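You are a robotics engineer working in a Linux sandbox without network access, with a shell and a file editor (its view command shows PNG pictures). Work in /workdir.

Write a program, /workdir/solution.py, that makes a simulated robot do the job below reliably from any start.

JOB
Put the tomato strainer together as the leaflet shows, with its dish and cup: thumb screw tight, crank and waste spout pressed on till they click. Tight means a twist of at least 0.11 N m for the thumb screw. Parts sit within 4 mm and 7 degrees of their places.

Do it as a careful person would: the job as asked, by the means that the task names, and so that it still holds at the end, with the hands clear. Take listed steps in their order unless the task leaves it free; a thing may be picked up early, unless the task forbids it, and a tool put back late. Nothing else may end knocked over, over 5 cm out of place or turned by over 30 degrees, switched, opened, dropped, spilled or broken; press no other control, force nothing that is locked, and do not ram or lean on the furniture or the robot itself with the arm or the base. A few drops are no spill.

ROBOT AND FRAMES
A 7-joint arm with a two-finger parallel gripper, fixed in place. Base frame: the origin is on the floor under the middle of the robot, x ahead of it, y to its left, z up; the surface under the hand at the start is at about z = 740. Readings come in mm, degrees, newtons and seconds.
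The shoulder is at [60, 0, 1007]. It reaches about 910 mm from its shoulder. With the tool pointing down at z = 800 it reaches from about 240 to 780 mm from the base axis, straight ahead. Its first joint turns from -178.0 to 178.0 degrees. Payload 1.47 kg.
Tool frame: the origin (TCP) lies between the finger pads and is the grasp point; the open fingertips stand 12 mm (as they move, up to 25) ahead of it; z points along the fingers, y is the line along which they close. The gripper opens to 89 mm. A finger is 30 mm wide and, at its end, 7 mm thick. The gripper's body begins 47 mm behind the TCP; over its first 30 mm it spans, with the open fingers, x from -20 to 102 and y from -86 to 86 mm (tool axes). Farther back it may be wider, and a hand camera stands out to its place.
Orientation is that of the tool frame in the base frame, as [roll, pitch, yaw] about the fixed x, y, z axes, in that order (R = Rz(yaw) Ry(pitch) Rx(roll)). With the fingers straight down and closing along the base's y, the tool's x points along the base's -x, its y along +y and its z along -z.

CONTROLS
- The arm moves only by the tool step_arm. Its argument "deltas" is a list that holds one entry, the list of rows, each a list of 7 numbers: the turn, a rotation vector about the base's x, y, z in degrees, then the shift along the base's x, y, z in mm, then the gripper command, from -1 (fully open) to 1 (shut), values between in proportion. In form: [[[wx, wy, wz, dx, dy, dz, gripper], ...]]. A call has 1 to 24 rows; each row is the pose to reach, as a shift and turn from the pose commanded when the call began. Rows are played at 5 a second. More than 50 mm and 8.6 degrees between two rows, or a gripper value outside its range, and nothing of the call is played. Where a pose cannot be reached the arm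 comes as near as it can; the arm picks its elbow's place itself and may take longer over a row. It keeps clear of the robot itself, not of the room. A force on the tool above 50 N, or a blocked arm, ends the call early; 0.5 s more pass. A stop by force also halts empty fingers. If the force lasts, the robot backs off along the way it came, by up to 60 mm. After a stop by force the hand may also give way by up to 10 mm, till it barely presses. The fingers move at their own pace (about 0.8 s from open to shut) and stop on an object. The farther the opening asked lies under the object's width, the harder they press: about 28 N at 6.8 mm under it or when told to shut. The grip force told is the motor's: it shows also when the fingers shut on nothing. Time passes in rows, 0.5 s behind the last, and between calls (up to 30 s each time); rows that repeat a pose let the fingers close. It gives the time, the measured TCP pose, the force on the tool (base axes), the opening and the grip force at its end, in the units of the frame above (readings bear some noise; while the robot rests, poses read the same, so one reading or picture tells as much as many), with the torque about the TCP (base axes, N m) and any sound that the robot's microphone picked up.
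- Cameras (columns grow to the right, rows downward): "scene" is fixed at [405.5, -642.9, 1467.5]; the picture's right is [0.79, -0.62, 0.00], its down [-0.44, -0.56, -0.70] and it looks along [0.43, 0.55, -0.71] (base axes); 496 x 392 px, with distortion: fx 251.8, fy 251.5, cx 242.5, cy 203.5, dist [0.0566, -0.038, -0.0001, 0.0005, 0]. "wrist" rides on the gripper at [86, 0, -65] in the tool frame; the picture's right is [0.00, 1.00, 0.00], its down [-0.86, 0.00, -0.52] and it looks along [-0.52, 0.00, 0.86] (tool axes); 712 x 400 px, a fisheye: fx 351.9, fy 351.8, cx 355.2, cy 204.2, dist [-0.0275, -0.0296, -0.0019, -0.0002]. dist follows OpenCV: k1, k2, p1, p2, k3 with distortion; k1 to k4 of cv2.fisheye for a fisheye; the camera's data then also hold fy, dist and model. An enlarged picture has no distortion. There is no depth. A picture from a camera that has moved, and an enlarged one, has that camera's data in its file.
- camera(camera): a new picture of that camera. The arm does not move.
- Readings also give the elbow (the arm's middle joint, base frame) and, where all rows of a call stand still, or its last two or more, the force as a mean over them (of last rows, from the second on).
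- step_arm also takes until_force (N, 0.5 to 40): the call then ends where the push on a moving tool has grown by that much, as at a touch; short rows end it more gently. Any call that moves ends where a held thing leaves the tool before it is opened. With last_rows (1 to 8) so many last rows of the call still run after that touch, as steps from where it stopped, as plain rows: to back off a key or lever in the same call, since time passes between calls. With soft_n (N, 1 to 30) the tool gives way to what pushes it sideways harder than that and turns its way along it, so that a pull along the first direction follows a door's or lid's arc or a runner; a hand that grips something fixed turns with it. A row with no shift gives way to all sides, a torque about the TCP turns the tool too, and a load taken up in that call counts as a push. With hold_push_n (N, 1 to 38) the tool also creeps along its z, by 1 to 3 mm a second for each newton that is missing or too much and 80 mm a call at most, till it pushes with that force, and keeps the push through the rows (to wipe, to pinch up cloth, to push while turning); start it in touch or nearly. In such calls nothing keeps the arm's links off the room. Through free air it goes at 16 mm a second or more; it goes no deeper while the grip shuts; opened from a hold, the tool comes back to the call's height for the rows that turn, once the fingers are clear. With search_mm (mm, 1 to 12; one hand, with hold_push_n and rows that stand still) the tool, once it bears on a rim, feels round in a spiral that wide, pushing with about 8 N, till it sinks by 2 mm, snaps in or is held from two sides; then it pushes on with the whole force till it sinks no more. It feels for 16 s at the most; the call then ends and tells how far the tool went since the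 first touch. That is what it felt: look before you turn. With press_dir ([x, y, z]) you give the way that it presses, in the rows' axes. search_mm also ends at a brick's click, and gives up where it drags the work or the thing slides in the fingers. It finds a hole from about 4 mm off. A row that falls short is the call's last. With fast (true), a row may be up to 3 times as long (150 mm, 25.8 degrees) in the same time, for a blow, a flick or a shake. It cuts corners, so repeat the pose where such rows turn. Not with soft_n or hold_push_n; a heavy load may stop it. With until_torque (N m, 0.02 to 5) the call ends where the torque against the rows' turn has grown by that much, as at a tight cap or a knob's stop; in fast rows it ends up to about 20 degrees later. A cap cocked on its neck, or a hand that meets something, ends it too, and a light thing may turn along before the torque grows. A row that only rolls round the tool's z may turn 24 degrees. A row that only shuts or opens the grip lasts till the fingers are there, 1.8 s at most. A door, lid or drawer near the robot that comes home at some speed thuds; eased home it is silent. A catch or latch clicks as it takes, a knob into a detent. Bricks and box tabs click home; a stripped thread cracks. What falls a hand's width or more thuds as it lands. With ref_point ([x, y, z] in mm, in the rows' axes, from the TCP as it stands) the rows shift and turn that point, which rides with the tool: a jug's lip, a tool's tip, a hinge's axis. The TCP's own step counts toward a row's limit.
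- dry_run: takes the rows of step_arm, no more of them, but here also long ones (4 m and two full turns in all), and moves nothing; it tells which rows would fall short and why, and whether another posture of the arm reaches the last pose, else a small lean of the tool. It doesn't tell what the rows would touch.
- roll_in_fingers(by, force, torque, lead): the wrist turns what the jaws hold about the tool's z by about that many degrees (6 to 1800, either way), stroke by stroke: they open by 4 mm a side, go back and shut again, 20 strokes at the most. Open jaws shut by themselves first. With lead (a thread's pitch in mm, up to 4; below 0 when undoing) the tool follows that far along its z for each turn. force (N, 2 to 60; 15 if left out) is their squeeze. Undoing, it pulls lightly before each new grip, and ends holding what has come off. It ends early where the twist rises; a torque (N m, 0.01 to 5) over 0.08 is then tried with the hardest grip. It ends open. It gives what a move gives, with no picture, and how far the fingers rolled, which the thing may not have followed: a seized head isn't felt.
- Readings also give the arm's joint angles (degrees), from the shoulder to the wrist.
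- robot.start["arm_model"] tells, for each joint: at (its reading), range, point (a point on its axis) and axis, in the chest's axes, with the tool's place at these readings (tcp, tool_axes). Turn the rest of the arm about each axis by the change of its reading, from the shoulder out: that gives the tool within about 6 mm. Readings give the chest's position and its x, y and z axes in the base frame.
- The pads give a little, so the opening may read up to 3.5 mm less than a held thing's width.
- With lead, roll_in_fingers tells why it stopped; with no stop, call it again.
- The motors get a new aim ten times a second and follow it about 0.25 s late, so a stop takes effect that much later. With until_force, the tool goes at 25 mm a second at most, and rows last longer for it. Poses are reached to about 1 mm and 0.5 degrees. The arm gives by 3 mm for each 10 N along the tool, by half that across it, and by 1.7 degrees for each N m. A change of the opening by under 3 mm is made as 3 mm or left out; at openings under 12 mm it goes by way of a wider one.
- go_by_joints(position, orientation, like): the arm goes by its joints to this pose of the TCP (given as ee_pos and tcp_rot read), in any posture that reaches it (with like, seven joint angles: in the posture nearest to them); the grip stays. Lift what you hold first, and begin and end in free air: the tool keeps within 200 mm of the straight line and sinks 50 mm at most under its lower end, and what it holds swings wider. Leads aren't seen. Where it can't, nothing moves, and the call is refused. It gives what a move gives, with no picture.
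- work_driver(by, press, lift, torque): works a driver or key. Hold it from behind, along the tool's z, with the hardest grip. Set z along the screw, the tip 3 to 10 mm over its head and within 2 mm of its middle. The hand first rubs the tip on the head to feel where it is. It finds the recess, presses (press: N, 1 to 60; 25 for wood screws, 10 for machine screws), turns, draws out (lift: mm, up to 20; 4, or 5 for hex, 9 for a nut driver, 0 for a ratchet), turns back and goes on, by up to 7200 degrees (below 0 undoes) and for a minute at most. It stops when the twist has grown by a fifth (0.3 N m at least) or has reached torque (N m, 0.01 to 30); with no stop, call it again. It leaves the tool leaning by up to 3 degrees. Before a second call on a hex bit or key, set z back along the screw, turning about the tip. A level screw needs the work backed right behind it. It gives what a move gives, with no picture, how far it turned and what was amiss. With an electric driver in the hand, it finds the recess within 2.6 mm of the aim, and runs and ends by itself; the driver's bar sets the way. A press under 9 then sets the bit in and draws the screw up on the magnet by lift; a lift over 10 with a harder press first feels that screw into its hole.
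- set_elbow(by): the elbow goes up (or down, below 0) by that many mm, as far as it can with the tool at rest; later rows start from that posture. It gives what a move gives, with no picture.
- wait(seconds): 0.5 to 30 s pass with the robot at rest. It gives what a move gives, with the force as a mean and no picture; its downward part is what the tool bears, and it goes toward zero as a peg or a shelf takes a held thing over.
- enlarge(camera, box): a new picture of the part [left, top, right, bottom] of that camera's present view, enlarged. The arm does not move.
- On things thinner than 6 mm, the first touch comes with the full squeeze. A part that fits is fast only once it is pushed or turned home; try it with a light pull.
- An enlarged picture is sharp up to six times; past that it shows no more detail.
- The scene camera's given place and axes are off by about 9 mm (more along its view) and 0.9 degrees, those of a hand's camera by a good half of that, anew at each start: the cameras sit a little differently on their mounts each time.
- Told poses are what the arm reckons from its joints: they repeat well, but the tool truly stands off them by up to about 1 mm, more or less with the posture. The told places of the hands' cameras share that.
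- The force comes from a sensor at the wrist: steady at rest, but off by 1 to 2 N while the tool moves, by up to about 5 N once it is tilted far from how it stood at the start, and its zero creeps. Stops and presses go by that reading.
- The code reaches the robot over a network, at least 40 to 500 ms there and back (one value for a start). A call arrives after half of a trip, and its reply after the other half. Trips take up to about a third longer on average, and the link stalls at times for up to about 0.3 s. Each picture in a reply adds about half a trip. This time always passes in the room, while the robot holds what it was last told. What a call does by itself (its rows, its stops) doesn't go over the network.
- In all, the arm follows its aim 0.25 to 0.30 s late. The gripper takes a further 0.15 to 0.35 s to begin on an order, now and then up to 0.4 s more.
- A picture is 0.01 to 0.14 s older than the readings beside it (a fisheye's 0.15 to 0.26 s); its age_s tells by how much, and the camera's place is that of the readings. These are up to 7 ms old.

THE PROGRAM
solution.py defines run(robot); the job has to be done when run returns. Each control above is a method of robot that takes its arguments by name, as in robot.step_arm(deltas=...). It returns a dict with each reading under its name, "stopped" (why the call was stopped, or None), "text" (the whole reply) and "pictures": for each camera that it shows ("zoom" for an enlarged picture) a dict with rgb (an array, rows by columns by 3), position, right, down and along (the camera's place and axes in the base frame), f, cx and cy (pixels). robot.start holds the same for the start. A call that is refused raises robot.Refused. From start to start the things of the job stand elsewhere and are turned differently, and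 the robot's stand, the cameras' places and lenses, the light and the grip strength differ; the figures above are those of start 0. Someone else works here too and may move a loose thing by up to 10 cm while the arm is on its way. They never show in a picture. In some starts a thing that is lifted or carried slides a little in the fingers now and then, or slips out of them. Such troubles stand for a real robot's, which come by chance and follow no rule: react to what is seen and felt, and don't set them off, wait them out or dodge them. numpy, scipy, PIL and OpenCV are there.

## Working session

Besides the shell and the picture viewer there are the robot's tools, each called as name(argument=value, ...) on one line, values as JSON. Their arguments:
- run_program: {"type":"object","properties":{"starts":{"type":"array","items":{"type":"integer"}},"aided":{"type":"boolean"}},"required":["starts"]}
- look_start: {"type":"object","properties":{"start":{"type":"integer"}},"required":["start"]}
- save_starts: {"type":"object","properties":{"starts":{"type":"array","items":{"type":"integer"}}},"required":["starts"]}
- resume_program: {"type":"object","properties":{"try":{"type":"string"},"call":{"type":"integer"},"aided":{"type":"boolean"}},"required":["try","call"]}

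Start 0 reads:
clock: 0.0
ee_pos: [391.6, -16.0, 1048.4]
tcp_rot: [180.0, 0.0, -180.0]
ft_force: [0.0, 0.0, 0.0]
wrist_torque: [0.0, 0.0, 0.0]
finger_gap: 88.8
finger_force: 0.2
joint angles: [81.3, -63.1, -49.0, 126.3, -43.4, 101.8, -137.1]
elbow: [62.0, -249.1, 1170.0]
chest position: [0.0, -0.1, 1007.0]
chest axes: [[1.0, 0.0, 0.0], [0.0, 1.0, 0.0], [0.0, 0.0, 1.0]]
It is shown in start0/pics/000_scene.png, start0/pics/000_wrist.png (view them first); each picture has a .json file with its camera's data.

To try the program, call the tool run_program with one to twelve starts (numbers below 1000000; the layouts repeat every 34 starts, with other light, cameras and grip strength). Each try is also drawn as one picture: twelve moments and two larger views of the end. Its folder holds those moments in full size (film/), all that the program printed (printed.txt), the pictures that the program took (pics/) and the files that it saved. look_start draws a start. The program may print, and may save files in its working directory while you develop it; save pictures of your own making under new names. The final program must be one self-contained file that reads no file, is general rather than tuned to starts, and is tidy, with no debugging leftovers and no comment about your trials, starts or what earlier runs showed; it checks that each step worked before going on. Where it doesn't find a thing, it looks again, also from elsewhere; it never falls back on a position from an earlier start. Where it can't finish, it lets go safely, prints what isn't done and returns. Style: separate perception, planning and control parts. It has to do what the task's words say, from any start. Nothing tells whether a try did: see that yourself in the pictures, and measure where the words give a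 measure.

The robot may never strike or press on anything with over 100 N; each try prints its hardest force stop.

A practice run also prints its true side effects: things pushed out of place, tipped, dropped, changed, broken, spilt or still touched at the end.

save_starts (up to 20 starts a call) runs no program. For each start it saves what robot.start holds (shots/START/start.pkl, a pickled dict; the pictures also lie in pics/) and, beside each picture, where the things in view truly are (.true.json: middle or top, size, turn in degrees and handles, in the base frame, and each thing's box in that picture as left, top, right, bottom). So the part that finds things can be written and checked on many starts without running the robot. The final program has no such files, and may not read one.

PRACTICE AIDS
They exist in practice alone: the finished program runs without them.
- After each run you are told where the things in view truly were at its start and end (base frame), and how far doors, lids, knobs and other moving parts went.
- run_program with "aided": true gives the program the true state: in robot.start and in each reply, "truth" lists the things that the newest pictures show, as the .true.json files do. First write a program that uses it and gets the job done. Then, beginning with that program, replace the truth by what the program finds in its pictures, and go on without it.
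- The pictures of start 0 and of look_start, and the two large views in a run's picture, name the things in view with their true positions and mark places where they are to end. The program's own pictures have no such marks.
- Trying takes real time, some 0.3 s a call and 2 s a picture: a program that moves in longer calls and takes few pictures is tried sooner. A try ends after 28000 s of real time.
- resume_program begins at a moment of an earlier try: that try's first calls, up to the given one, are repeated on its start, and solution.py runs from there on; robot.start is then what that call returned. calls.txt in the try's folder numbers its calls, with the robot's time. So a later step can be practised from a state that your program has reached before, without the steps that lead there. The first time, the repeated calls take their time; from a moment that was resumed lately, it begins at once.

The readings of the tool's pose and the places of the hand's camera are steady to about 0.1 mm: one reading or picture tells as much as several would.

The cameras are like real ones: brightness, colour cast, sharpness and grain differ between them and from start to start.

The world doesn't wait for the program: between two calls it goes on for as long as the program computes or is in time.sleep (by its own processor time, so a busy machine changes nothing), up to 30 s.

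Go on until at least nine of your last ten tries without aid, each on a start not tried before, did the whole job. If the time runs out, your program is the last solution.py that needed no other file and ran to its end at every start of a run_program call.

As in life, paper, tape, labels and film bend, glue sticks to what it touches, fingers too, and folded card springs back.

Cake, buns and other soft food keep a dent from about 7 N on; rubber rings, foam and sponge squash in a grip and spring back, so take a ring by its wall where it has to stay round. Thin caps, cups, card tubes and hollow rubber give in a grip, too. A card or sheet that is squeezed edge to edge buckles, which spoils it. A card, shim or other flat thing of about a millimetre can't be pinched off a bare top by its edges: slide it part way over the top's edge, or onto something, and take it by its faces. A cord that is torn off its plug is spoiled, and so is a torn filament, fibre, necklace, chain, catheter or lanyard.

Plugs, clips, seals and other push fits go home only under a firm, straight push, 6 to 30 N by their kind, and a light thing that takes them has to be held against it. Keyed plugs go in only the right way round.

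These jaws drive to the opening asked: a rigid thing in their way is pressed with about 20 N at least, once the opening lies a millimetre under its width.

```bash
cd /workdir; ls -laR . | head -50; cat start0/pics/*.json; nproc; free -g; python3 -c "import cv2, scipy, numpy; print(cv2.__version__, scipy.__version__, numpy.__version__)"
```

```text
.:
total 16
drwxr-xr-x  4 agent agent 4096 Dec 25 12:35 .
drwxr-xr-x 22 root  root  4096 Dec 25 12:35 ..
drwxr-xr-x  2 agent agent 4096 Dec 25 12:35 pics
drwxr-xr-x  3 agent agent 4096 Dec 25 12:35 start0

./pics:
total 8
drwxr-xr-x 2 agent agent 4096 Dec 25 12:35 .
drwxr-xr-x 4 agent agent 4096 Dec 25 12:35 ..

./start0:
total 12
drwxr-xr-x 3 agent agent 4096 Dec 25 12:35 .
drwxr-xr-x 4 agent agent 4096 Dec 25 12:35 ..
drwxr-xr-x 2 agent agent 4096 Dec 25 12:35 pics

./start0/pics:
total 672
drwxr-xr-x 2 agent agent   4096 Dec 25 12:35 .
drwxr-xr-x 3 agent agent   4096 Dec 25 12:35 ..
-rw-r--r-- 1 agent agent    275 Jan  1  1970 000_scene.json
-rw-r--r-- 1 agent agent 245098 Jan  1  1970 000_scene.png
-rw-r--r-- 1 agent agent    273 Jan  1  1970 000_wrist.json
-rw-r--r-- 1 agent agent 423092 Jan  1  1970 000_wrist.png
{"position": [405.5, -642.9, 1467.5], "right": [0.7865, -0.6176, 0.0], "down": [-0.4399, -0.5602, -0.7019], "along": [0.4335, 0.5521, -0.7122], "f": 251.8, "cx": 242.5, "cy": 203.5, "fy": 251.5, "dist": [0.0566, -0.038, -0.0001, 0.0005, 0], "model": "radial", "age_s": 0.113}{"position": [303.2, -15.0, 1112.8], "right": [0.0011, 1.0, 0.0005], "down": [0.8562, -0.0012, 0.5166], "along": [0.5166, -0.0001, -0.8562], "f": 351.9, "cx": 355.2, "cy": 204.2, "fy": 351.8, "dist": [-0.0275, -0.0296, -0.0019, -0.0002], "model": "fisheye", "age_s": 0.223}2
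               total        used        free      shared  buff/cache   available
Mem:               3           0           3           0           0           3
Swap:              0           0           0
4.12.0 1.16.1 2.3.5
```

View /workdir/start0/pics/000_scene.png

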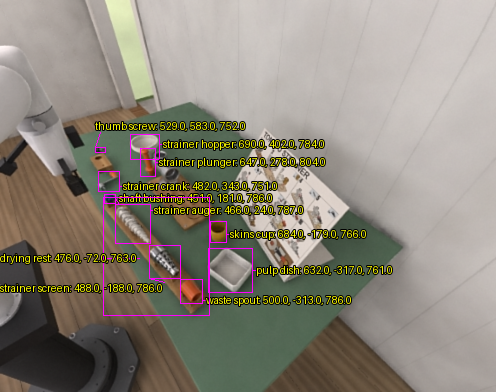

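View /workdir/start0/pics/000_wrist.png

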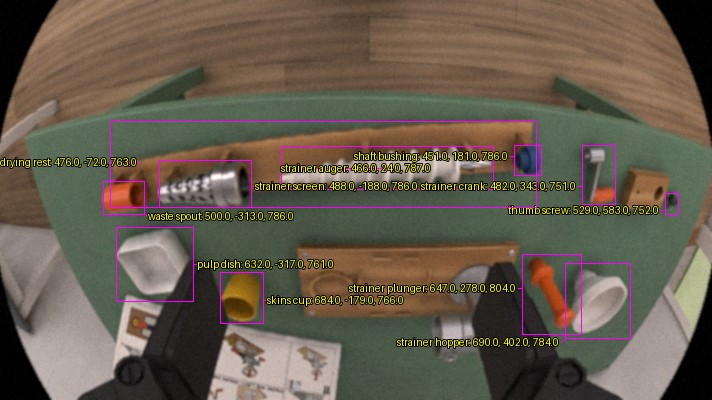

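save_starts(starts=[0,1,2,3,4,5,6,7,8,9,10,11,12,13,14,15,16,17,18,19])

```text
shots/0: start.pkl, pics/000_scene.true.json, pics/000_wrist.true.json
shots/1: start.pkl, pics/000_scene.true.json, pics/000_wrist.true.json
shots/2: start.pkl, pics/000_scene.true.json, pics/000_wrist.true.json
shots/3: start.pkl, pics/000_scene.true.json, pics/000_wrist.true.json
shots/4: start.pkl, pics/000_scene.true.json, pics/000_wrist.true.json
shots/5: start.pkl, pics/000_scene.true.json, pics/000_wrist.true.json
shots/6: start.pkl, pics/000_scene.true.json, pics/000_wrist.true.json
shots/7: start.pkl, pics/000_scene.true.json, pics/000_wrist.true.json
shots/8: start.pkl, pics/000_scene.true.json, pics/000_wrist.true.json
shots/9: start.pkl, pics/000_scene.true.json, pics/000_wrist.true.json
shots/10: start.pkl, pics/000_scene.true.json, pics/000_wrist.true.json
shots/11: start.pkl, pics/000_scene.true.json, pics/000_wrist.true.json
shots/12: start.pkl, pics/000_scene.true.json, pics/000_wrist.true.json
shots/13: start.pkl, pics/000_scene.true.json, pics/000_wrist.true.json
shots/14: start.pkl, pics/000_scene.true.json, pics/000_wrist.true.json
shots/15: start.pkl, pics/000_scene.true.json, pics/000_wrist.true.json
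shots/16: start.pkl, pics/000_scene.true.json, pics/000_wrist.true.json
shots/17: start.pkl, pics/000_scene.true.json, pics/000_wrist.true.json
shots/18: start.pkl, pics/000_scene.true.json, pics/000_wrist.true.json
shots/19: start.pkl, pics/000_scene.true.json, pics/000_wrist.true.json
```

```bash
cd /workdir; ls -R shots/0; cat shots/0/pics/000_scene.true.json; echo; cat shots/0/pics/000_wrist.true.json; echo; python3 -c "
import pickle
d=pickle.load(open('shots/0/start.pkl','rb'))
for k,v in d.items():
    if k=='pictures':
        for kk,vv in v.items(): print(kk,{a:(b if a!='rgb' else b.shape) for a,b in vv.items()})
    else: print(k,repr(v))
"
```

```text
shots/0:
pics
start.pkl

shots/0/pics:
000_scene.json
000_scene.png
000_scene.true.json
000_wrist.json
000_wrist.png
000_wrist.true.json
{"time_s": 0.0, "things": [{"name": "pulp dish", "centre": [632.0, -317.0, 761.0], "size": [90.0, 108.0, 42.0], "yaw": -166.0, "tilt": 0, "foot_top_z": [740.0, 782.0], "box": [208, 248, 252, 292]}, {"name": "skins cup", "centre": [684.0, -179.0, 766.0], "size": [56.0, 55.0, 52.0], "yaw": 142.0, "tilt": 0, "foot_top_z": [740.0, 792.0], "box": [210, 221, 226, 242]}, {"name": "strainer auger", "centre": [466.0, 24.0, 787.0], "size": [38.0, 38.0, 227.0], "yaw": -84.0, "tilt": 90, "foot_top_z": [768.0, 806.0], "box": [115, 204, 150, 243]}, {"name": "strainer screen", "centre": [488.0, -188.0, 786.0], "size": [50.0, 50.0, 110.0], "yaw": -84.0, "tilt": 90, "foot_top_z": [761.0, 811.0], "box": [149, 245, 180, 278]}, {"name": "shaft bushing", "centre": [451.0, 181.0, 786.0], "size": [32.0, 32.0, 21.0], "yaw": -84.0, "tilt": 90, "foot_top_z": [770.0, 802.0], "box": [104, 194, 115, 203]}, {"name": "strainer hopper", "centre": [690.0, 402.0, 784.0], "size": [117.0, 117.0, 88.0], "yaw": 4.0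, "tilt": 0, "foot_top_z": [740.0, 828.0], "box": [130, 134, 159, 159]}, {"name": "strainer plunger", "centre": [647.0, 278.0, 804.0], "size": [39.0, 39.0, 129.0], "yaw": 173.0, "tilt": 0, "foot_top_z": [740.0, 869.0], "box": [140, 148, 155, 176]}, {"name": "thumb screw", "centre": [529.0, 583.0, 752.0], "size": [25.0, 25.0, 38.0], "yaw": -28.0, "tilt": 90, "foot_top_z": [740.0, 765.0], "box": [95, 147, 105, 152]}, {"name": "strainer crank", "centre": [482.0, 343.0, 751.0], "size": [90.0, 22.0, 72.0], "yaw": -173.0, "tilt": 90, "foot_top_z": [740.0, 762.0], "box": [98, 171, 119, 191]}, {"name": "waste spout", "centre": [500.0, -313.0, 786.0], "size": [36.0, 36.0, 50.0], "yaw": -111.0, "tilt": 90, "foot_top_z": [768.0, 804.0], "box": [180, 279, 202, 303]}, {"name": "drying rest", "centre": [476.0, -72.0, 763.0], "size": [555.0, 64.0, 46.0], "yaw": -84.0, "tilt": 0, "foot_top_z": [740.0, 786.0], "box": [103, 197, 209, 315]}]}
{"time_s": 0.0, "things": [{"name": "pulp dish", "centre": [632.0, -317.0, 761.0], "size": [90.0, 108.0, 42.0], "yaw": -166.0, "tilt": 0, "foot_top_z": [740.0, 782.0], "box": [116, 227, 193, 301]}, {"name": "skins cup", "centre": [684.0, -179.0, 766.0], "size": [56.0, 55.0, 52.0], "yaw": 142.0, "tilt": 0, "foot_top_z": [740.0, 792.0], "box": [220, 272, 263, 323]}, {"name": "strainer auger", "centre": [466.0, 24.0, 787.0], "size": [38.0, 38.0, 227.0], "yaw": -84.0, "tilt": 90, "foot_top_z": [768.0, 806.0], "box": [281, 146, 493, 189]}, {"name": "strainer screen", "centre": [488.0, -188.0, 786.0], "size": [50.0, 50.0, 110.0], "yaw": -84.0, "tilt": 90, "foot_top_z": [761.0, 811.0], "box": [159, 160, 251, 207]}, {"name": "shaft bushing", "centre": [451.0, 181.0, 786.0], "size": [32.0, 32.0, 21.0], "yaw": -84.0, "tilt": 90, "foot_top_z": [770.0, 802.0], "box":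 [514, 145, 541, 175]}, {"name": "strainer hopper", "centre": [690.0, 402.0, 784.0], "size": [117.0, 117.0, 88.0], "yaw": 4.0, "tilt": 0, "foot_top_z": [740.0, 828.0], "box": [565, 263, 630, 338]}, {"name": "strainer plunger", "centre": [647.0, 278.0, 804.0], "size": [39.0, 39.0, 129.0], "yaw": 173.0, "tilt": 0, "foot_top_z": [740.0, 869.0], "box": [522, 254, 581, 334]}, {"name": "thumb screw", "centre": [529.0, 583.0, 752.0], "size": [25.0, 25.0, 38.0], "yaw": -28.0, "tilt": 90, "foot_top_z": [740.0, 765.0], "box": [665, 193, 678, 214]}, {"name": "strainer crank", "centre": [482.0, 343.0, 751.0], "size": [90.0, 22.0, 72.0], "yaw": -173.0, "tilt": 90, "foot_top_z": [740.0, 762.0], "box": [582, 145, 615, 204]}, {"name": "waste spout", "centre": [500.0, -313.0, 786.0], "size": [36.0, 36.0, 50.0], "yaw": -111.0, "tilt": 90, "foot_top_z": [768.0, 804.0], "box": [103, 181, 144, 214]}, {"name": "drying rest", "centre": [476.0, -72.0, 763.0], "size": [555.0, 64.0, 46.0], "yaw": -84.0, "tilt": 0, "foot_top_z": [740.0, 786.0], "box": [110, 121, 536, 207]}]}
stopped None
text 'clock: 0.0\nee_pos: [391.6, -16.0, 1048.4]\ntcp_rot: [180.0, 0.0, -180.0]\nft_force: [0.0, 0.0, 0.0]\nwrist_torque: [0.0, 0.0, 0.0]\nfinger_gap: 88.8\nfinger_force: 0.2\njoint angles: [81.3, -63.1, -49.0, 126.3, -43.4, 101.8, -137.1]\nelbow: [62.0, -249.1, 1170.0]\nchest position: [0.0, -0.1, 1007.0]\nchest axes: [[1.0, 0.0, 0.0], [0.0, 1.0, 0.0], [0.0, 0.0, 1.0]]'
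clock 0.0
ee_pos [391.6, -16.0, 1048.4]
tcp_rot [180.0, 0.0, -180.0]
ft_force [0.0, 0.0, 0.0]
wrist_torque [0.0, 0.0, 0.0]
finger_gap 88.8
finger_force 0.2
joint angles [81.3, -63.1, -49.0, 126.3, -43.4, 101.8, -137.1]
elbow [62.0, -249.1, 1170.0]
chest position [0.0, -0.1, 1007.0]
chest axes [[1.0, 0.0, 0.0], [0.0, 1.0, 0.0], [0.0, 0.0, 1.0]]
scene {'position': array([ 405.5, -642.9, 1467.5]), 'right': array([ 0.7865, -0.6176,  0.    ]), 'down': array([-0.4399, -0.5602, -0.7019]), 'along': array([ 0.4335,  0.5521, -0.7122]), 'f': 251.8, 'cx': 242.5, 'cy': 203.5, 'fy': 251.5, 'dist': array([ 0.0566, -0.038 , -0.0001,  0.0005,  0.    ]), 'model': 'radial', 'age_s': 0.113, 'rgb': (392, 496, 3)}
wrist {'position': array([ 303.2,  -15. , 1112.8]), 'right': array([1.1e-03, 1.0e+00, 5.0e-04]), 'down': array([ 0.8562, -0.0012,  0.5166]), 'along': array([ 5.166e-01, -1.000e-04, -8.562e-01]), 'f': 351.9, 'cx': 355.2, 'cy': 204.2, 'fy': 351.8, 'dist': array([-0.0275, -0.0296, -0.0019, -0.0002]), 'model': 'fisheye', 'age_s': 0.223, 'rgb': (400, 712, 3)}
arm_model {'at': [81.32, -63.08, -49.03, 126.26, -43.43, 101.78, -137.09], 'range': [[-175.0, 175.0], [-116.0, 118.0], [-175.0, 175.0], [-3.0, 181.0], [-175.0, 175.0], [-95.0, 178.0], [-175.0, 175.0]], 'point': [[60.0, 0.0, 0.0], [60.0, 0.0, 0.0], [20.6, -258.3, 132.6], [62.1, -248.8, 163.3], [335.8, -67.6, 288.2], [335.8, -67.6, 288.2], [391.4, -15.9, 191.1]], 'axis': [[0.0, 0.0, 1.0], [-0.9885, 0.1509, 0.0], [-0.1346, -0.8815, 0.4527], [-0.5965, 0.4368, 0.6733], [0.7176, 0.666, 0.2037], [-0.6803, 0.7329, 0.0003], [-0.0005, -0.0001, -1.0]], 'slides': [False, False, False, False, False, False, False], 'tcp': [391.3, -15.9, 41.3], 'tool_axes': [[-1.0, 0.0008, 0.0005], [0.0008, 1.0, -0.0001], [-0.0005, -0.0001, -1.0]]}
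```

```bash
cd /workdir; mkdir -p tmp; python3 -c "
import cv2, numpy as np
ims=[cv2.imread(f'shots/{i}/pics/000_wrist.png') for i in range(12)]
cv2.imwrite('tmp/w.png',np.vstack([np.hstack(ims[i*3:i*3+3]) for i in range(4)]))
ims=[cv2.imread(f'shots/{i}/pics/000_scene.png') for i in range(12)]
cv2.imwrite('tmp/s.png',np.vstack([np.hstack(ims[i*4:i*4+4]) for i in range(3)]))
"
cat > solution.py <<'E'
import numpy as np
def run(robot):
    print(robot.start['text'])
    r=robot.enlarge(camera='scene',box=[220,120,360,290])
    print(r['text'])
    r=robot.enlarge(camera='scene',box=[225,120,305,200])
    r=robot.enlarge(camera='scene',box=[270,170,350,250])
    r=robot.enlarge(camera='scene',box=[90,120,230,260])
    r=robot.enlarge(camera='wrist',box=[100,290,350,400])
    r=robot.enlarge(camera='wrist',box=[280,220,560,380])
E
```

```text
(no output)
```

View /workdir/tmp/w.png

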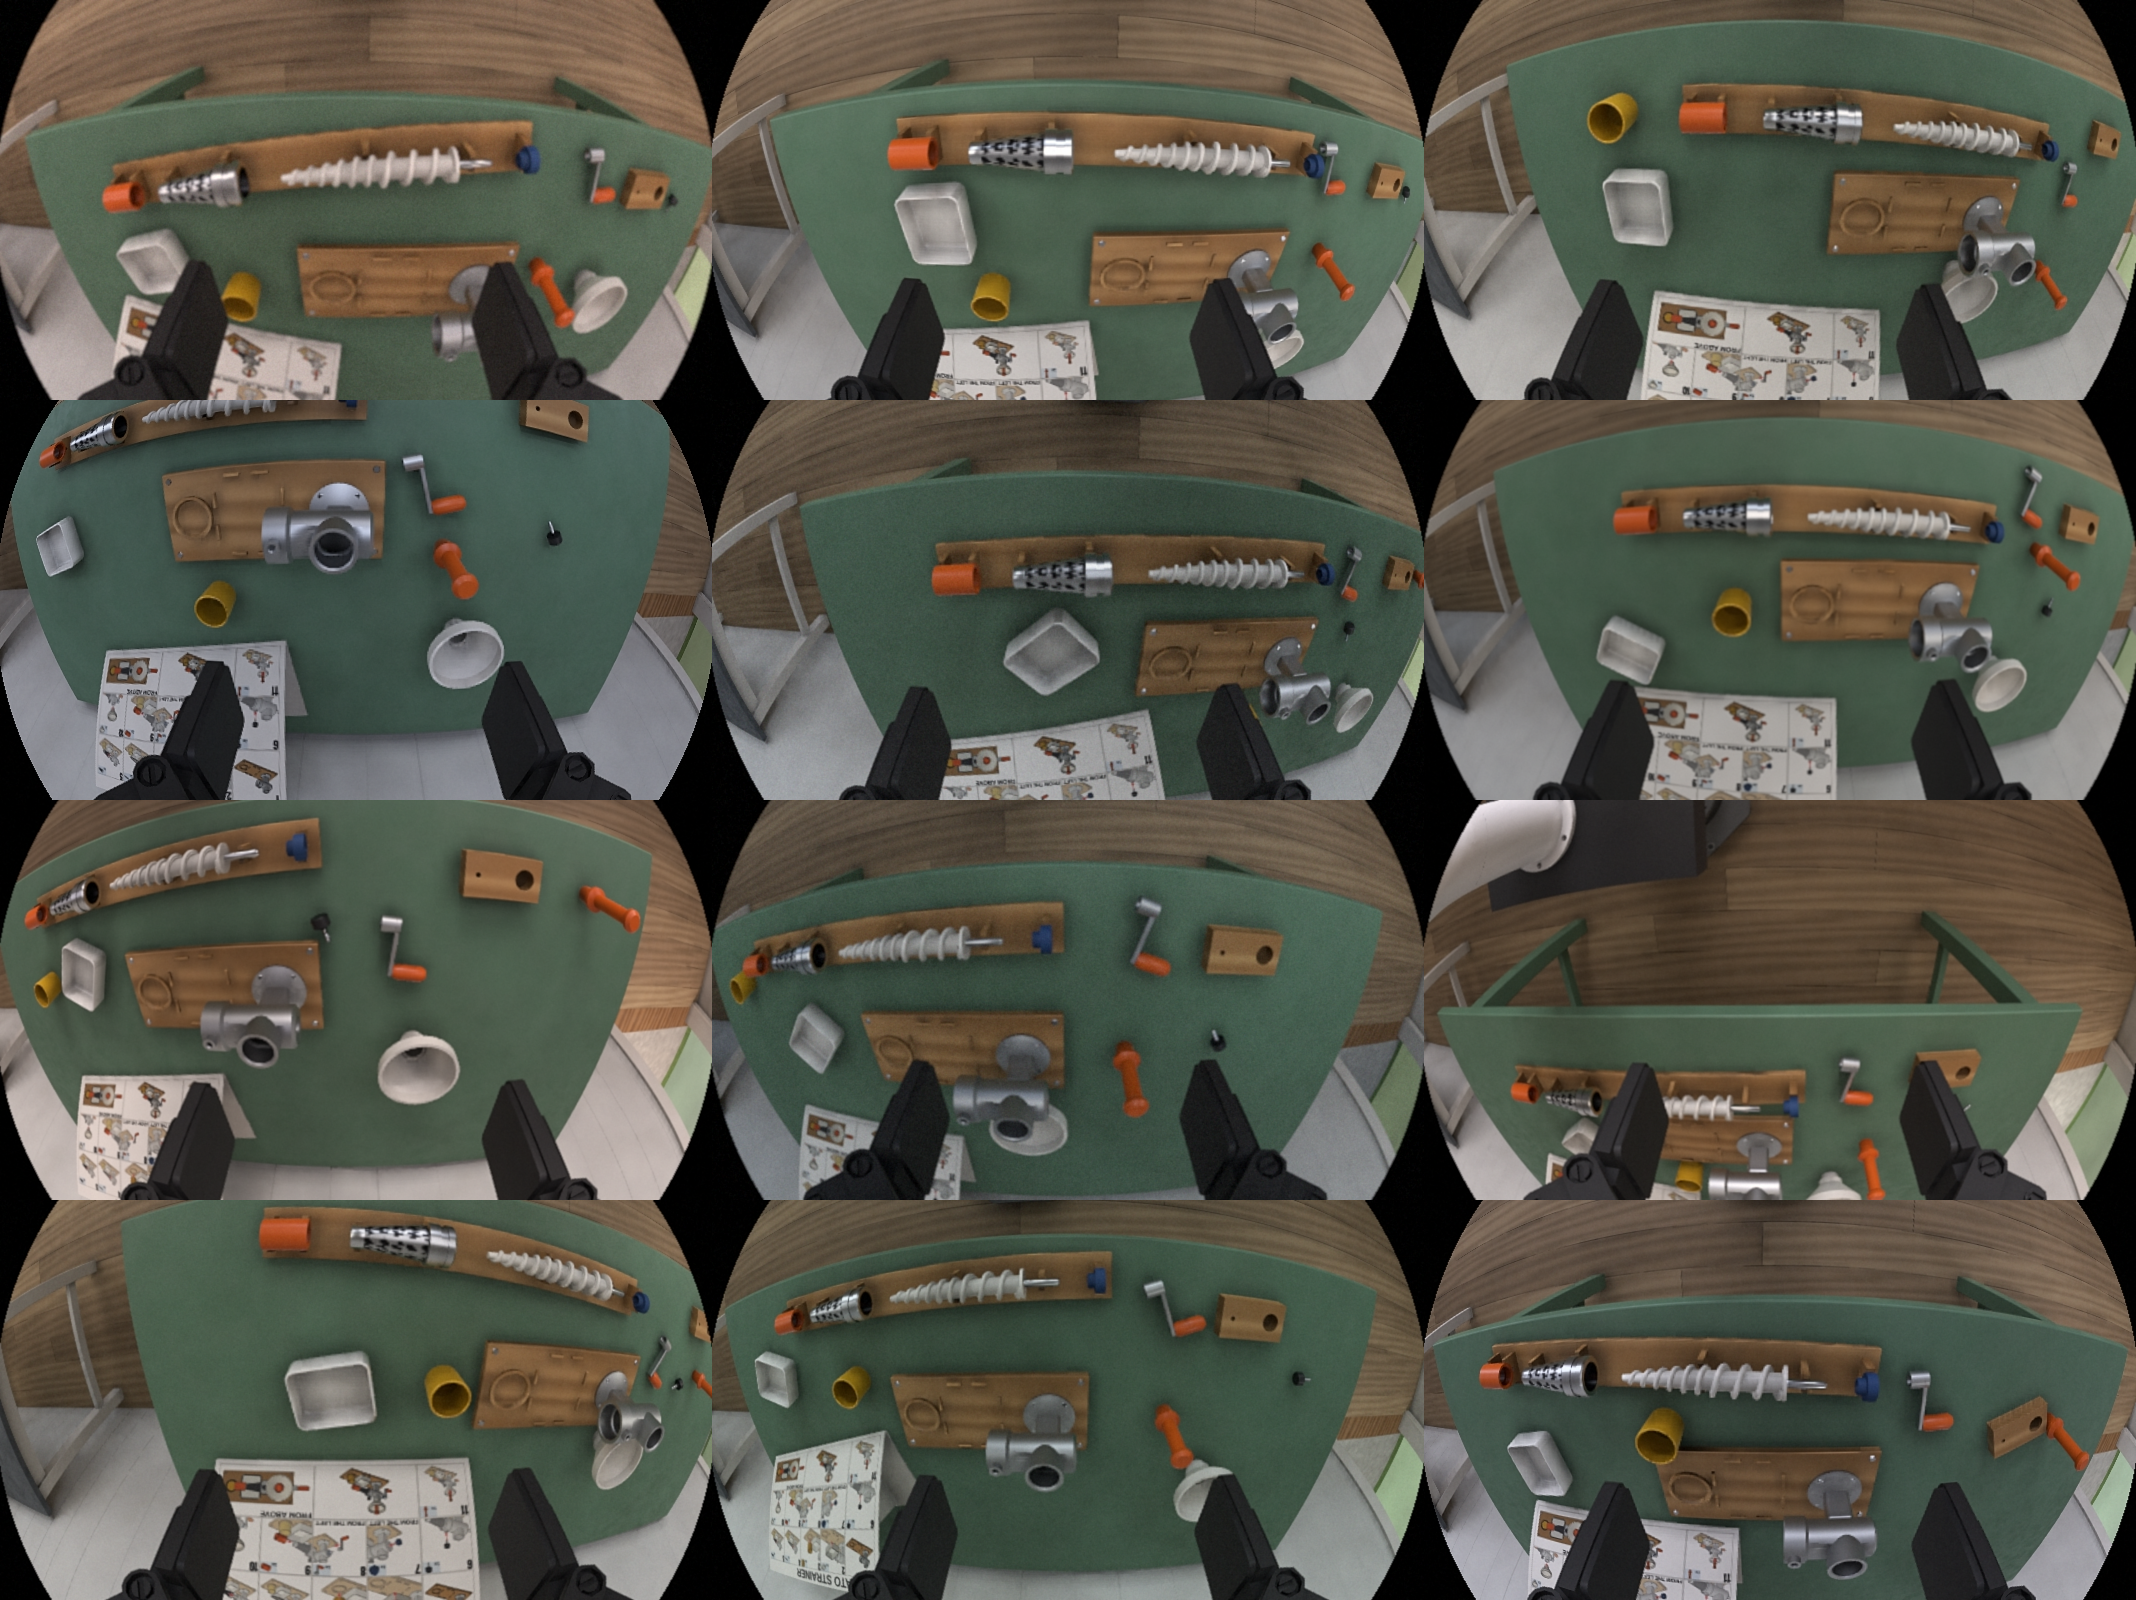

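View /workdir/tmp/s.png

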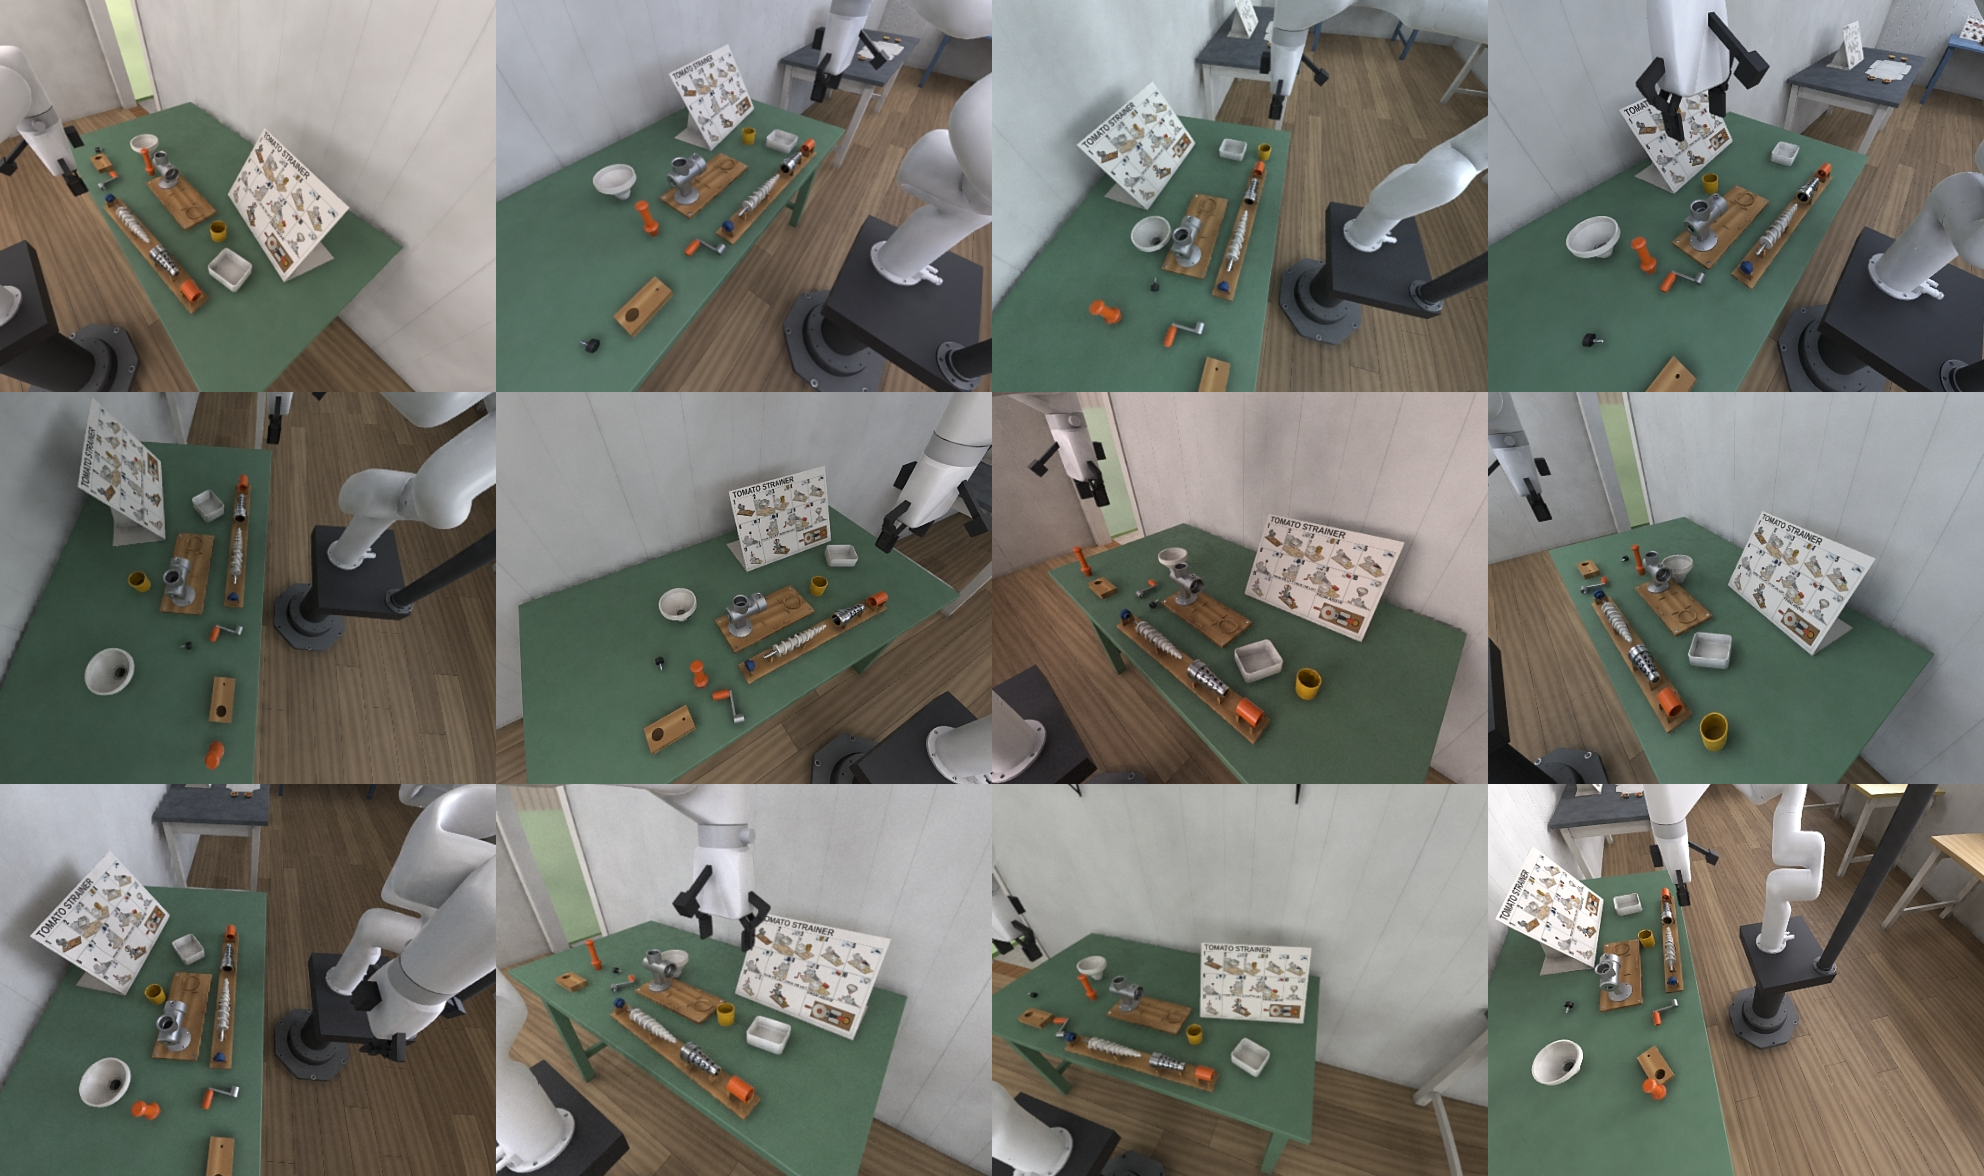

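run_program(starts=[0], aided=true)

```text
start 0: the program ran to its end; ended at 2 s after 6 calls; force stops 0; side effects: none; picture: runs/002_start0/film.png
truly, at the start (base frame, mm): pulp dish middle [632.0, -317.0, 761.0], turned -166.0 degrees; skins cup middle [684.0, -179.0, 766.0], turned 142.0 degrees; strainer auger middle [466.0, 24.0, 787.0], turned -84.0 degrees; strainer screen middle [488.0, -188.0, 786.0], turned -84.0 degrees; shaft bushing middle [451.0, 181.0, 786.0], turned -84.0 degrees; strainer hopper middle [690.0, 402.0, 784.0], turned 4.0 degrees; strainer plunger middle [647.0, 278.0, 804.0], turned 173.0 degrees; thumb screw middle [529.0, 583.0, 752.0], turned -28.0 degrees; strainer crank middle [482.0, 343.0, 751.0], turned -173.0 degrees; waste spout middle [500.0, -313.0, 786.0], turned -111.0 degrees; drying rest middle [476.0, -72.0, 763.0], turned -84.0 degrees
truly, at the end (base frame, mm): pulp dish middle [632.0, -317.0, 761.0], turned -166.0 degrees; skins cup middle [684.0, -179.0, 766.0], turned 142.0 degrees; strainer auger middle [466.0, 24.0, 787.0], turned -84.0 degrees; strainer screen middle [488.0, -188.0, 786.0], turned -84.0 degrees; shaft bushing middle [451.0, 181.0, 786.0], turned -84.0 degrees; strainer hopper middle [690.0, 402.0, 784.0], turned 4.0 degrees; strainer plunger middle [647.0, 278.0, 804.0], turned 173.0 degrees; thumb screw middle [529.0, 583.0, 752.0], turned -28.0 degrees; strainer crank middle [482.0, 343.0, 751.0], turned -173.0 degrees; waste spout middle [500.0, -313.0, 786.0], turned -111.0 degrees; drying rest middle [476.0, -72.0, 763.0], turned -84.0 degrees
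clock: 0.0
ee_pos: [391.6, -16.0, 1048.4]
tcp_rot: [180.0, 0.0, -180.0]
ft_force: [0.0, 0.0, 0.0]
wrist_torque: [0.0, 0.0, 0.0]
finger_gap: 88.8
finger_force: 0.2
joint angles: [81.3, -63.1, -49.0, 126.3, -43.4, 101.8, -137.1]
elbow: [62.0, -249.1, 1170.0]
chest position: [0.0, -0.1, 1007.0]
chest axes: [[1.0, 0.0, 0.0], [0.0, 1.0, 0.0], [0.0, 0.0, 1.0]]
2.29 times; it has an f, cx and cy of its own
```

```bash
cd /workdir; ls -R runs/002_start0; cat runs/002_start0/calls.txt; cat runs/002_start0/pics/*zoom.json
```

```text
runs/002_start0:
calls.txt
film
film.png
pics
printed.txt
solution.py

runs/002_start0/film:
00_0s.png
01_0s.png
02_0s.png
03_0s.png
04_0s.png
05_0s.png
06_2s.png
07_2s.png
08_2s.png
09_2s.png
10_2s.png
11_2s.png

runs/002_start0/pics:
000_scene.json
000_scene.png
000_wrist.json
000_wrist.png
001_zoom.json
001_zoom.png
002_zoom.json
002_zoom.png
003_zoom.json
003_zoom.png
004_zoom.json
004_zoom.png
005_zoom.json
005_zoom.png
006_zoom.json
006_zoom.png
1 0.1 s enlarge
2 0.5 s enlarge
3 0.8 s enlarge
4 1.2 s enlarge
5 1.5 s enlarge
6 1.9 s enlarge
{"position": [405.5, -642.9, 1467.5], "right": [0.7865, -0.6176, 0.0], "down": [-0.4399, -0.5602, -0.7019], "along": [0.4335, 0.5521, -0.7122], "f": 577.6, "cx": 140.4, "cy": 190.4, "age_s": 0.086}{"position": [405.5, -642.9, 1467.5], "right": [0.7865, -0.6176, 0.0], "down": [-0.4399, -0.5602, -0.7019], "along": [0.4335, 0.5521, -0.7122], "f": 1226.5, "cx": 138.8, "cy": 404.8, "age_s": 0.106}{"position": [405.5, -642.9, 1467.5], "right": [0.7865, -0.6176, 0.0], "down": [-0.4399, -0.5602, -0.7019], "along": [0.4335, 0.5521, -0.7122], "f": 1222.6, "cx": -77.2, "cy": 162.4, "age_s": 0.096}{"position": [405.5, -642.9, 1467.5], "right": [0.7865, -0.6176, 0.0], "down": [-0.4399, -0.5602, -0.7019], "along": [0.4335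, 0.5521, -0.7122], "f": 699.9, "cx": 474.1, "cy": 231.0, "age_s": 0.112}{"position": [303.3, -15.0, 1112.8], "right": [0.001, 1.0, 0.0005], "down": [0.8562, -0.0012, 0.5166], "along": [0.5166, -0.0001, -0.8562], "f": 629.7, "cx": 721.4, "cy": 0.5, "age_s": 0.209}{"position": [303.3, -15.0, 1112.8], "right": [0.0011, 1.0, 0.0005], "down": [0.8562, -0.0012, 0.5166], "along": [0.5166, -0.0001, -0.8562], "f": 707.3, "cx": 170.2, "cy": 107.2, "age_s": 0.215}
```

View /workdir/runs/002_start0/film.png

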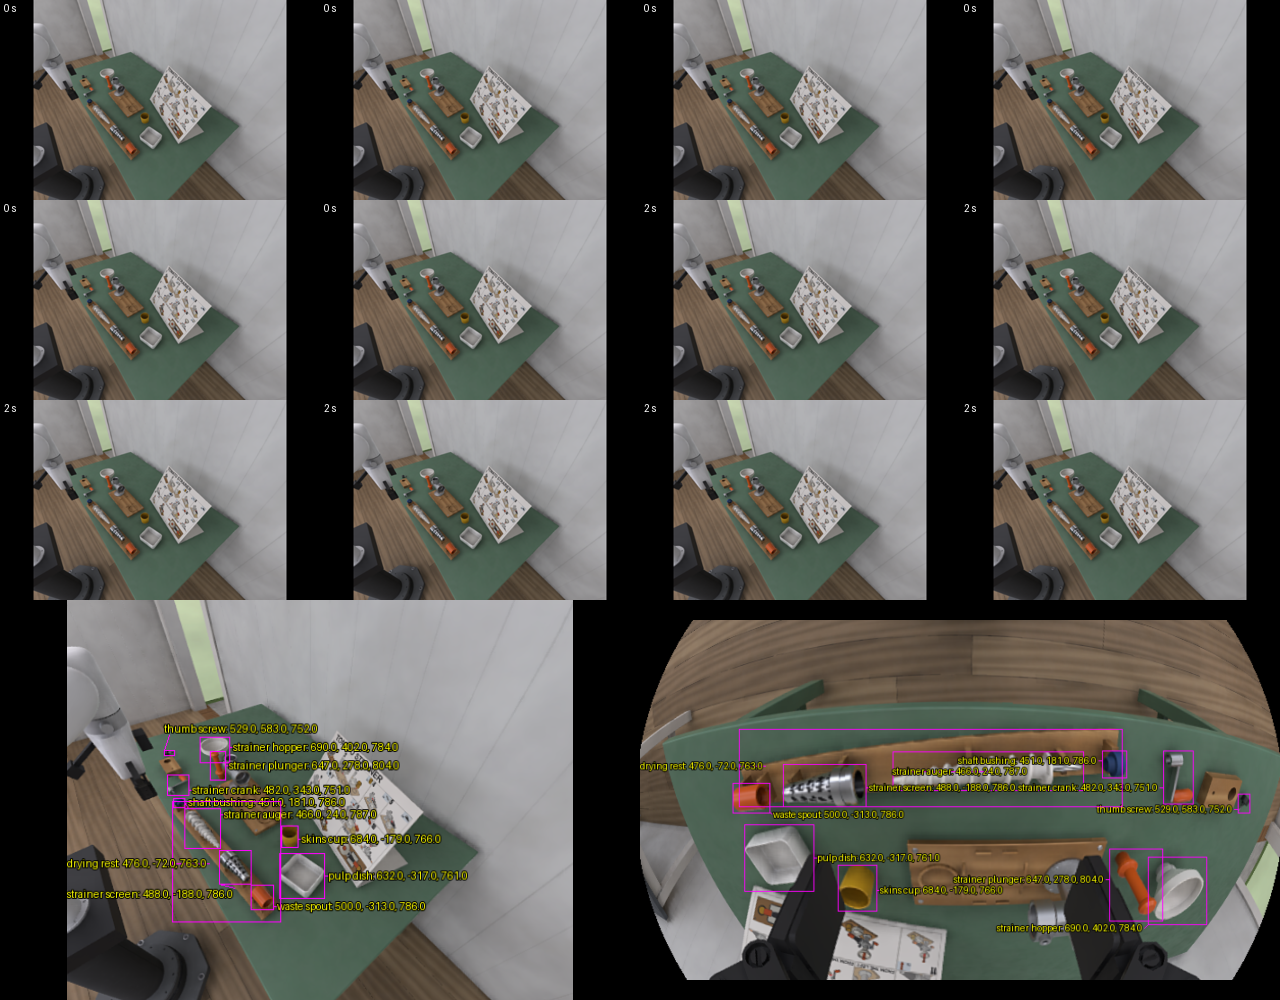

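```bash
cd /workdir; cat > tmp/lib0.py <<'E'
import numpy as np, cv2, pickle
from scipy.spatial.transform import Rotation as Rot
def unit(v):
    v=np.asarray(v,float); return v/np.linalg.norm(v)
def rpy2R(a): return Rot.from_euler('xyz',a,degrees=True).as_matrix()
def R2rpy(R): return Rot.from_matrix(R).as_euler('xyz',degrees=True)
def rotv(v): return Rot.from_rotvec(v,degrees=True).as_matrix()
DOWN=np.diag([-1.,1,-1])
class Arm:
    def __init__(s,robot):
        s.r=robot; s.last=robot.start; s.grip=-1; s.sync()
    def sync(s):
        s.p=np.array(s.last['ee_pos'],float); s.R=rpy2R(s.last['tcp_rot'])
    def move(s,p=None,R=None,grip=None,step=45,ang=8,hold=0,**kw):
        p=s.p if p is None else np.array(p,float); R=s.R if R is None else R
        if grip is not None: s.grip=grip
        while True:
            w=Rot.from_matrix(R@s.R.T).as_rotvec(degrees=True); d=p-s.p
            n=max(1,int(np.ceil(max(np.linalg.norm(d)/step,np.linalg.norm(w)/ang))))
            m=min(n,24-hold)
            rows=[list(w*(i+1)/n)+list(d*(i+1)/n)+[s.grip] for i in range(m)]
            if m==n: rows+= [rows[-1]]*hold
            s.last=s.r.step_arm(deltas=[rows],**kw)
            if s.last['stopped']:
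                print('STOP',s.last['stopped']); s.sync(); return s.last
            s.p=s.p+d*m/n; s.R=rotv(w*m/n)@s.R
            if m==n: return s.last
CAMP=np.array([86,0,-65.]); CAMA=unit([-0.5166,0,0.8562])
def lookpose(target,dist,R):
    return np.array(target,float)-R@CAMA*dist-R@CAMP
E
cat tmp/lib0.py > solution.py; cat >> solution.py <<'E'
def run(robot):
    a=Arm(robot)
    R=rotv([0,-30,0])@DOWN
    r=a.move([520,-230,1050],R)
    print(r['text']); print(r.keys(), r['pictures'].keys())
    r=robot.camera(camera='wrist')
    print(r['text'])
    R=rotv([0,-20,0])@DOWN
    r=a.move([600,-230,980],R)
    print(r['text'])
    r=robot.camera(camera='wrist')
    r=robot.camera(camera='scene')
E
```

```text
(no output)
```

run_program(starts=[0], aided=true)

```text
start 0: the program ran to its end; ended at 4 s after 5 calls; force stops 0; side effects: none; picture: runs/003_start0/film.png
truly, at the start (base frame, mm): pulp dish middle [632.0, -317.0, 761.0], turned -166.0 degrees; skins cup middle [684.0, -179.0, 766.0], turned 142.0 degrees; strainer auger middle [466.0, 24.0, 787.0], turned -84.0 degrees; strainer screen middle [488.0, -188.0, 786.0], turned -84.0 degrees; shaft bushing middle [451.0, 181.0, 786.0], turned -84.0 degrees; strainer hopper middle [690.0, 402.0, 784.0], turned 4.0 degrees; strainer plunger middle [647.0, 278.0, 804.0], turned 173.0 degrees; thumb screw middle [529.0, 583.0, 752.0], turned -28.0 degrees; strainer crank middle [482.0, 343.0, 751.0], turned -173.0 degrees; waste spout middle [500.0, -313.0, 786.0], turned -111.0 degrees; drying rest middle [476.0, -72.0, 763.0], turned -84.0 degrees
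truly, at the end (base frame, mm): pulp dish middle [632.0, -317.0, 761.0], turned -166.0 degrees; skins cup middle [684.0, -179.0, 766.0], turned 142.0 degrees; strainer auger middle [466.0, 24.0, 787.0], turned -84.0 degrees; strainer screen middle [488.0, -188.0, 786.0], turned -84.0 degrees; strainer hopper middle [690.0, 402.0, 784.0], turned 4.0 degrees; strainer plunger middle [647.0, 278.0, 804.0], turned 173.0 degrees; waste spout middle [500.0, -313.0, 786.0], turned -111.0 degrees; drying rest middle [476.0, -72.0, 763.0], turned -84.0 degrees; tomato strainer leaflet middle [879.0, -259.0, 873.0], turned -103.0 degrees
clock: 1.9
ee_pos: [519.5, -230.5, 1049.5]
tcp_rot: [179.8, 29.9, 180.0]
ft_force: [0.6, 0.2, 0.4]
wrist_torque: [-0.03, 0.09, -0.04]
finger_gap: 88.8
finger_force: 0.1
joint angles: [72.9, -81.9, -59.9, 119.4, -76.0, 82.7, -162.3]
elbow: [19.1, -287.2, 1074.0]
joints allow a turn about the tool's z of: [360.0, -10.0]
chest position: [0.1, -0.1, 1007.0]
chest axes: [[1.0, 0.0, -0.0001], [0.0, 1.0, 0.0], [0.0001, 0.0, 1.0]]
dict_keys(['stopped', 'text', 'clock', 'ee_pos', 'tcp_rot', 'ft_force', 'wrist_torque', 'finger_gap', 'finger_force', 'joint angles', 'elbow', "joints allow a turn about the tool's z of", 'chest position', 'chest axes', 'truth', 'pictures']) dict_keys([])
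taken
clock: 3.5
ee_pos: [600.1, -230.7, 979.8]
tcp_rot: [180.0, 19.7, 179.9]
ft_force: [0.5, 0.0, 0.0]
wrist_torque: [-0.01, 0.08, -0.01]
finger_gap: 88.8
finger_force: 0.1
joint angles: [90.4, -76.6, -73.2, 103.1, -78.7, 83.9, -162.8]
elbow: [112.1, -281.2, 1088.9]
joints allow a turn about the tool's z of: [360.0, -10.0]
chest position: [0.0, -0.1, 1007.0]
chest axes: [[1.0, 0.0, 0.0], [0.0, 1.0, 0.0], [0.0, 0.0, 1.0]]
```

```bash
cd /workdir; ls runs/003_start0/pics; cat runs/003_start0/pics/004_wrist.json
```

```text
000_scene.json
000_scene.png
000_wrist.json
000_wrist.png
002_wrist.json
002_wrist.png
004_wrist.json
004_wrist.png
005_scene.json
005_scene.png
{"position": [495.0, -229.1, 1011.2], "right": [0.0018, 1.0, -0.0004], "down": [0.6295, -0.0008, 0.777], "along": [0.777, -0.0016, -0.6295], "f": 351.9, "cx": 355.2, "cy": 204.2, "fy": 351.8, "dist": [-0.0275, -0.0296, -0.0019, -0.0002], "model": "fisheye", "age_s": 0.217}
```

View /workdir/runs/003_start0/film.png

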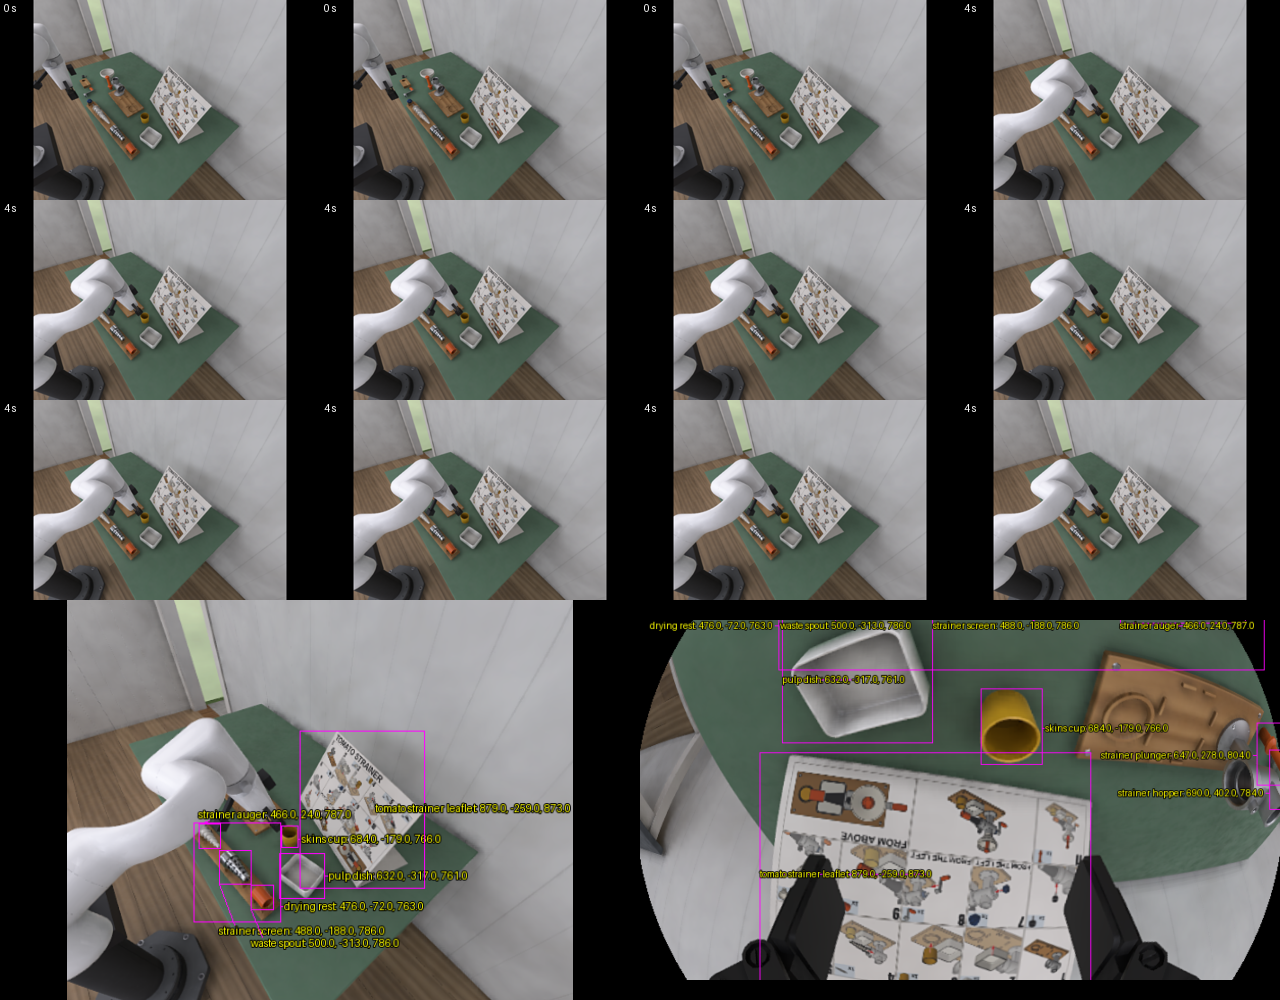

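```bash
cd /workdir; cat tmp/lib0.py > solution.py; cat >> solution.py <<'E'
def run(robot):
    a=Arm(robot)
    R=rotv([0,0,-13])@rotv([0,-45,0])@DOWN
    p=lookpose([879,-259,873],400,R)+np.array([0,0,80])
    r=a.move(p,R,hold=2)
    print(r['text']); print(r['truth'])
    r=robot.camera(camera='wrist')
    ims=[]
    for y in (20,90,160,230):
        for x in (180,290,400):
            r=robot.enlarge(camera='wrist',box=[x,y,x+130,y+80])
E
```

```text
(no output)
```

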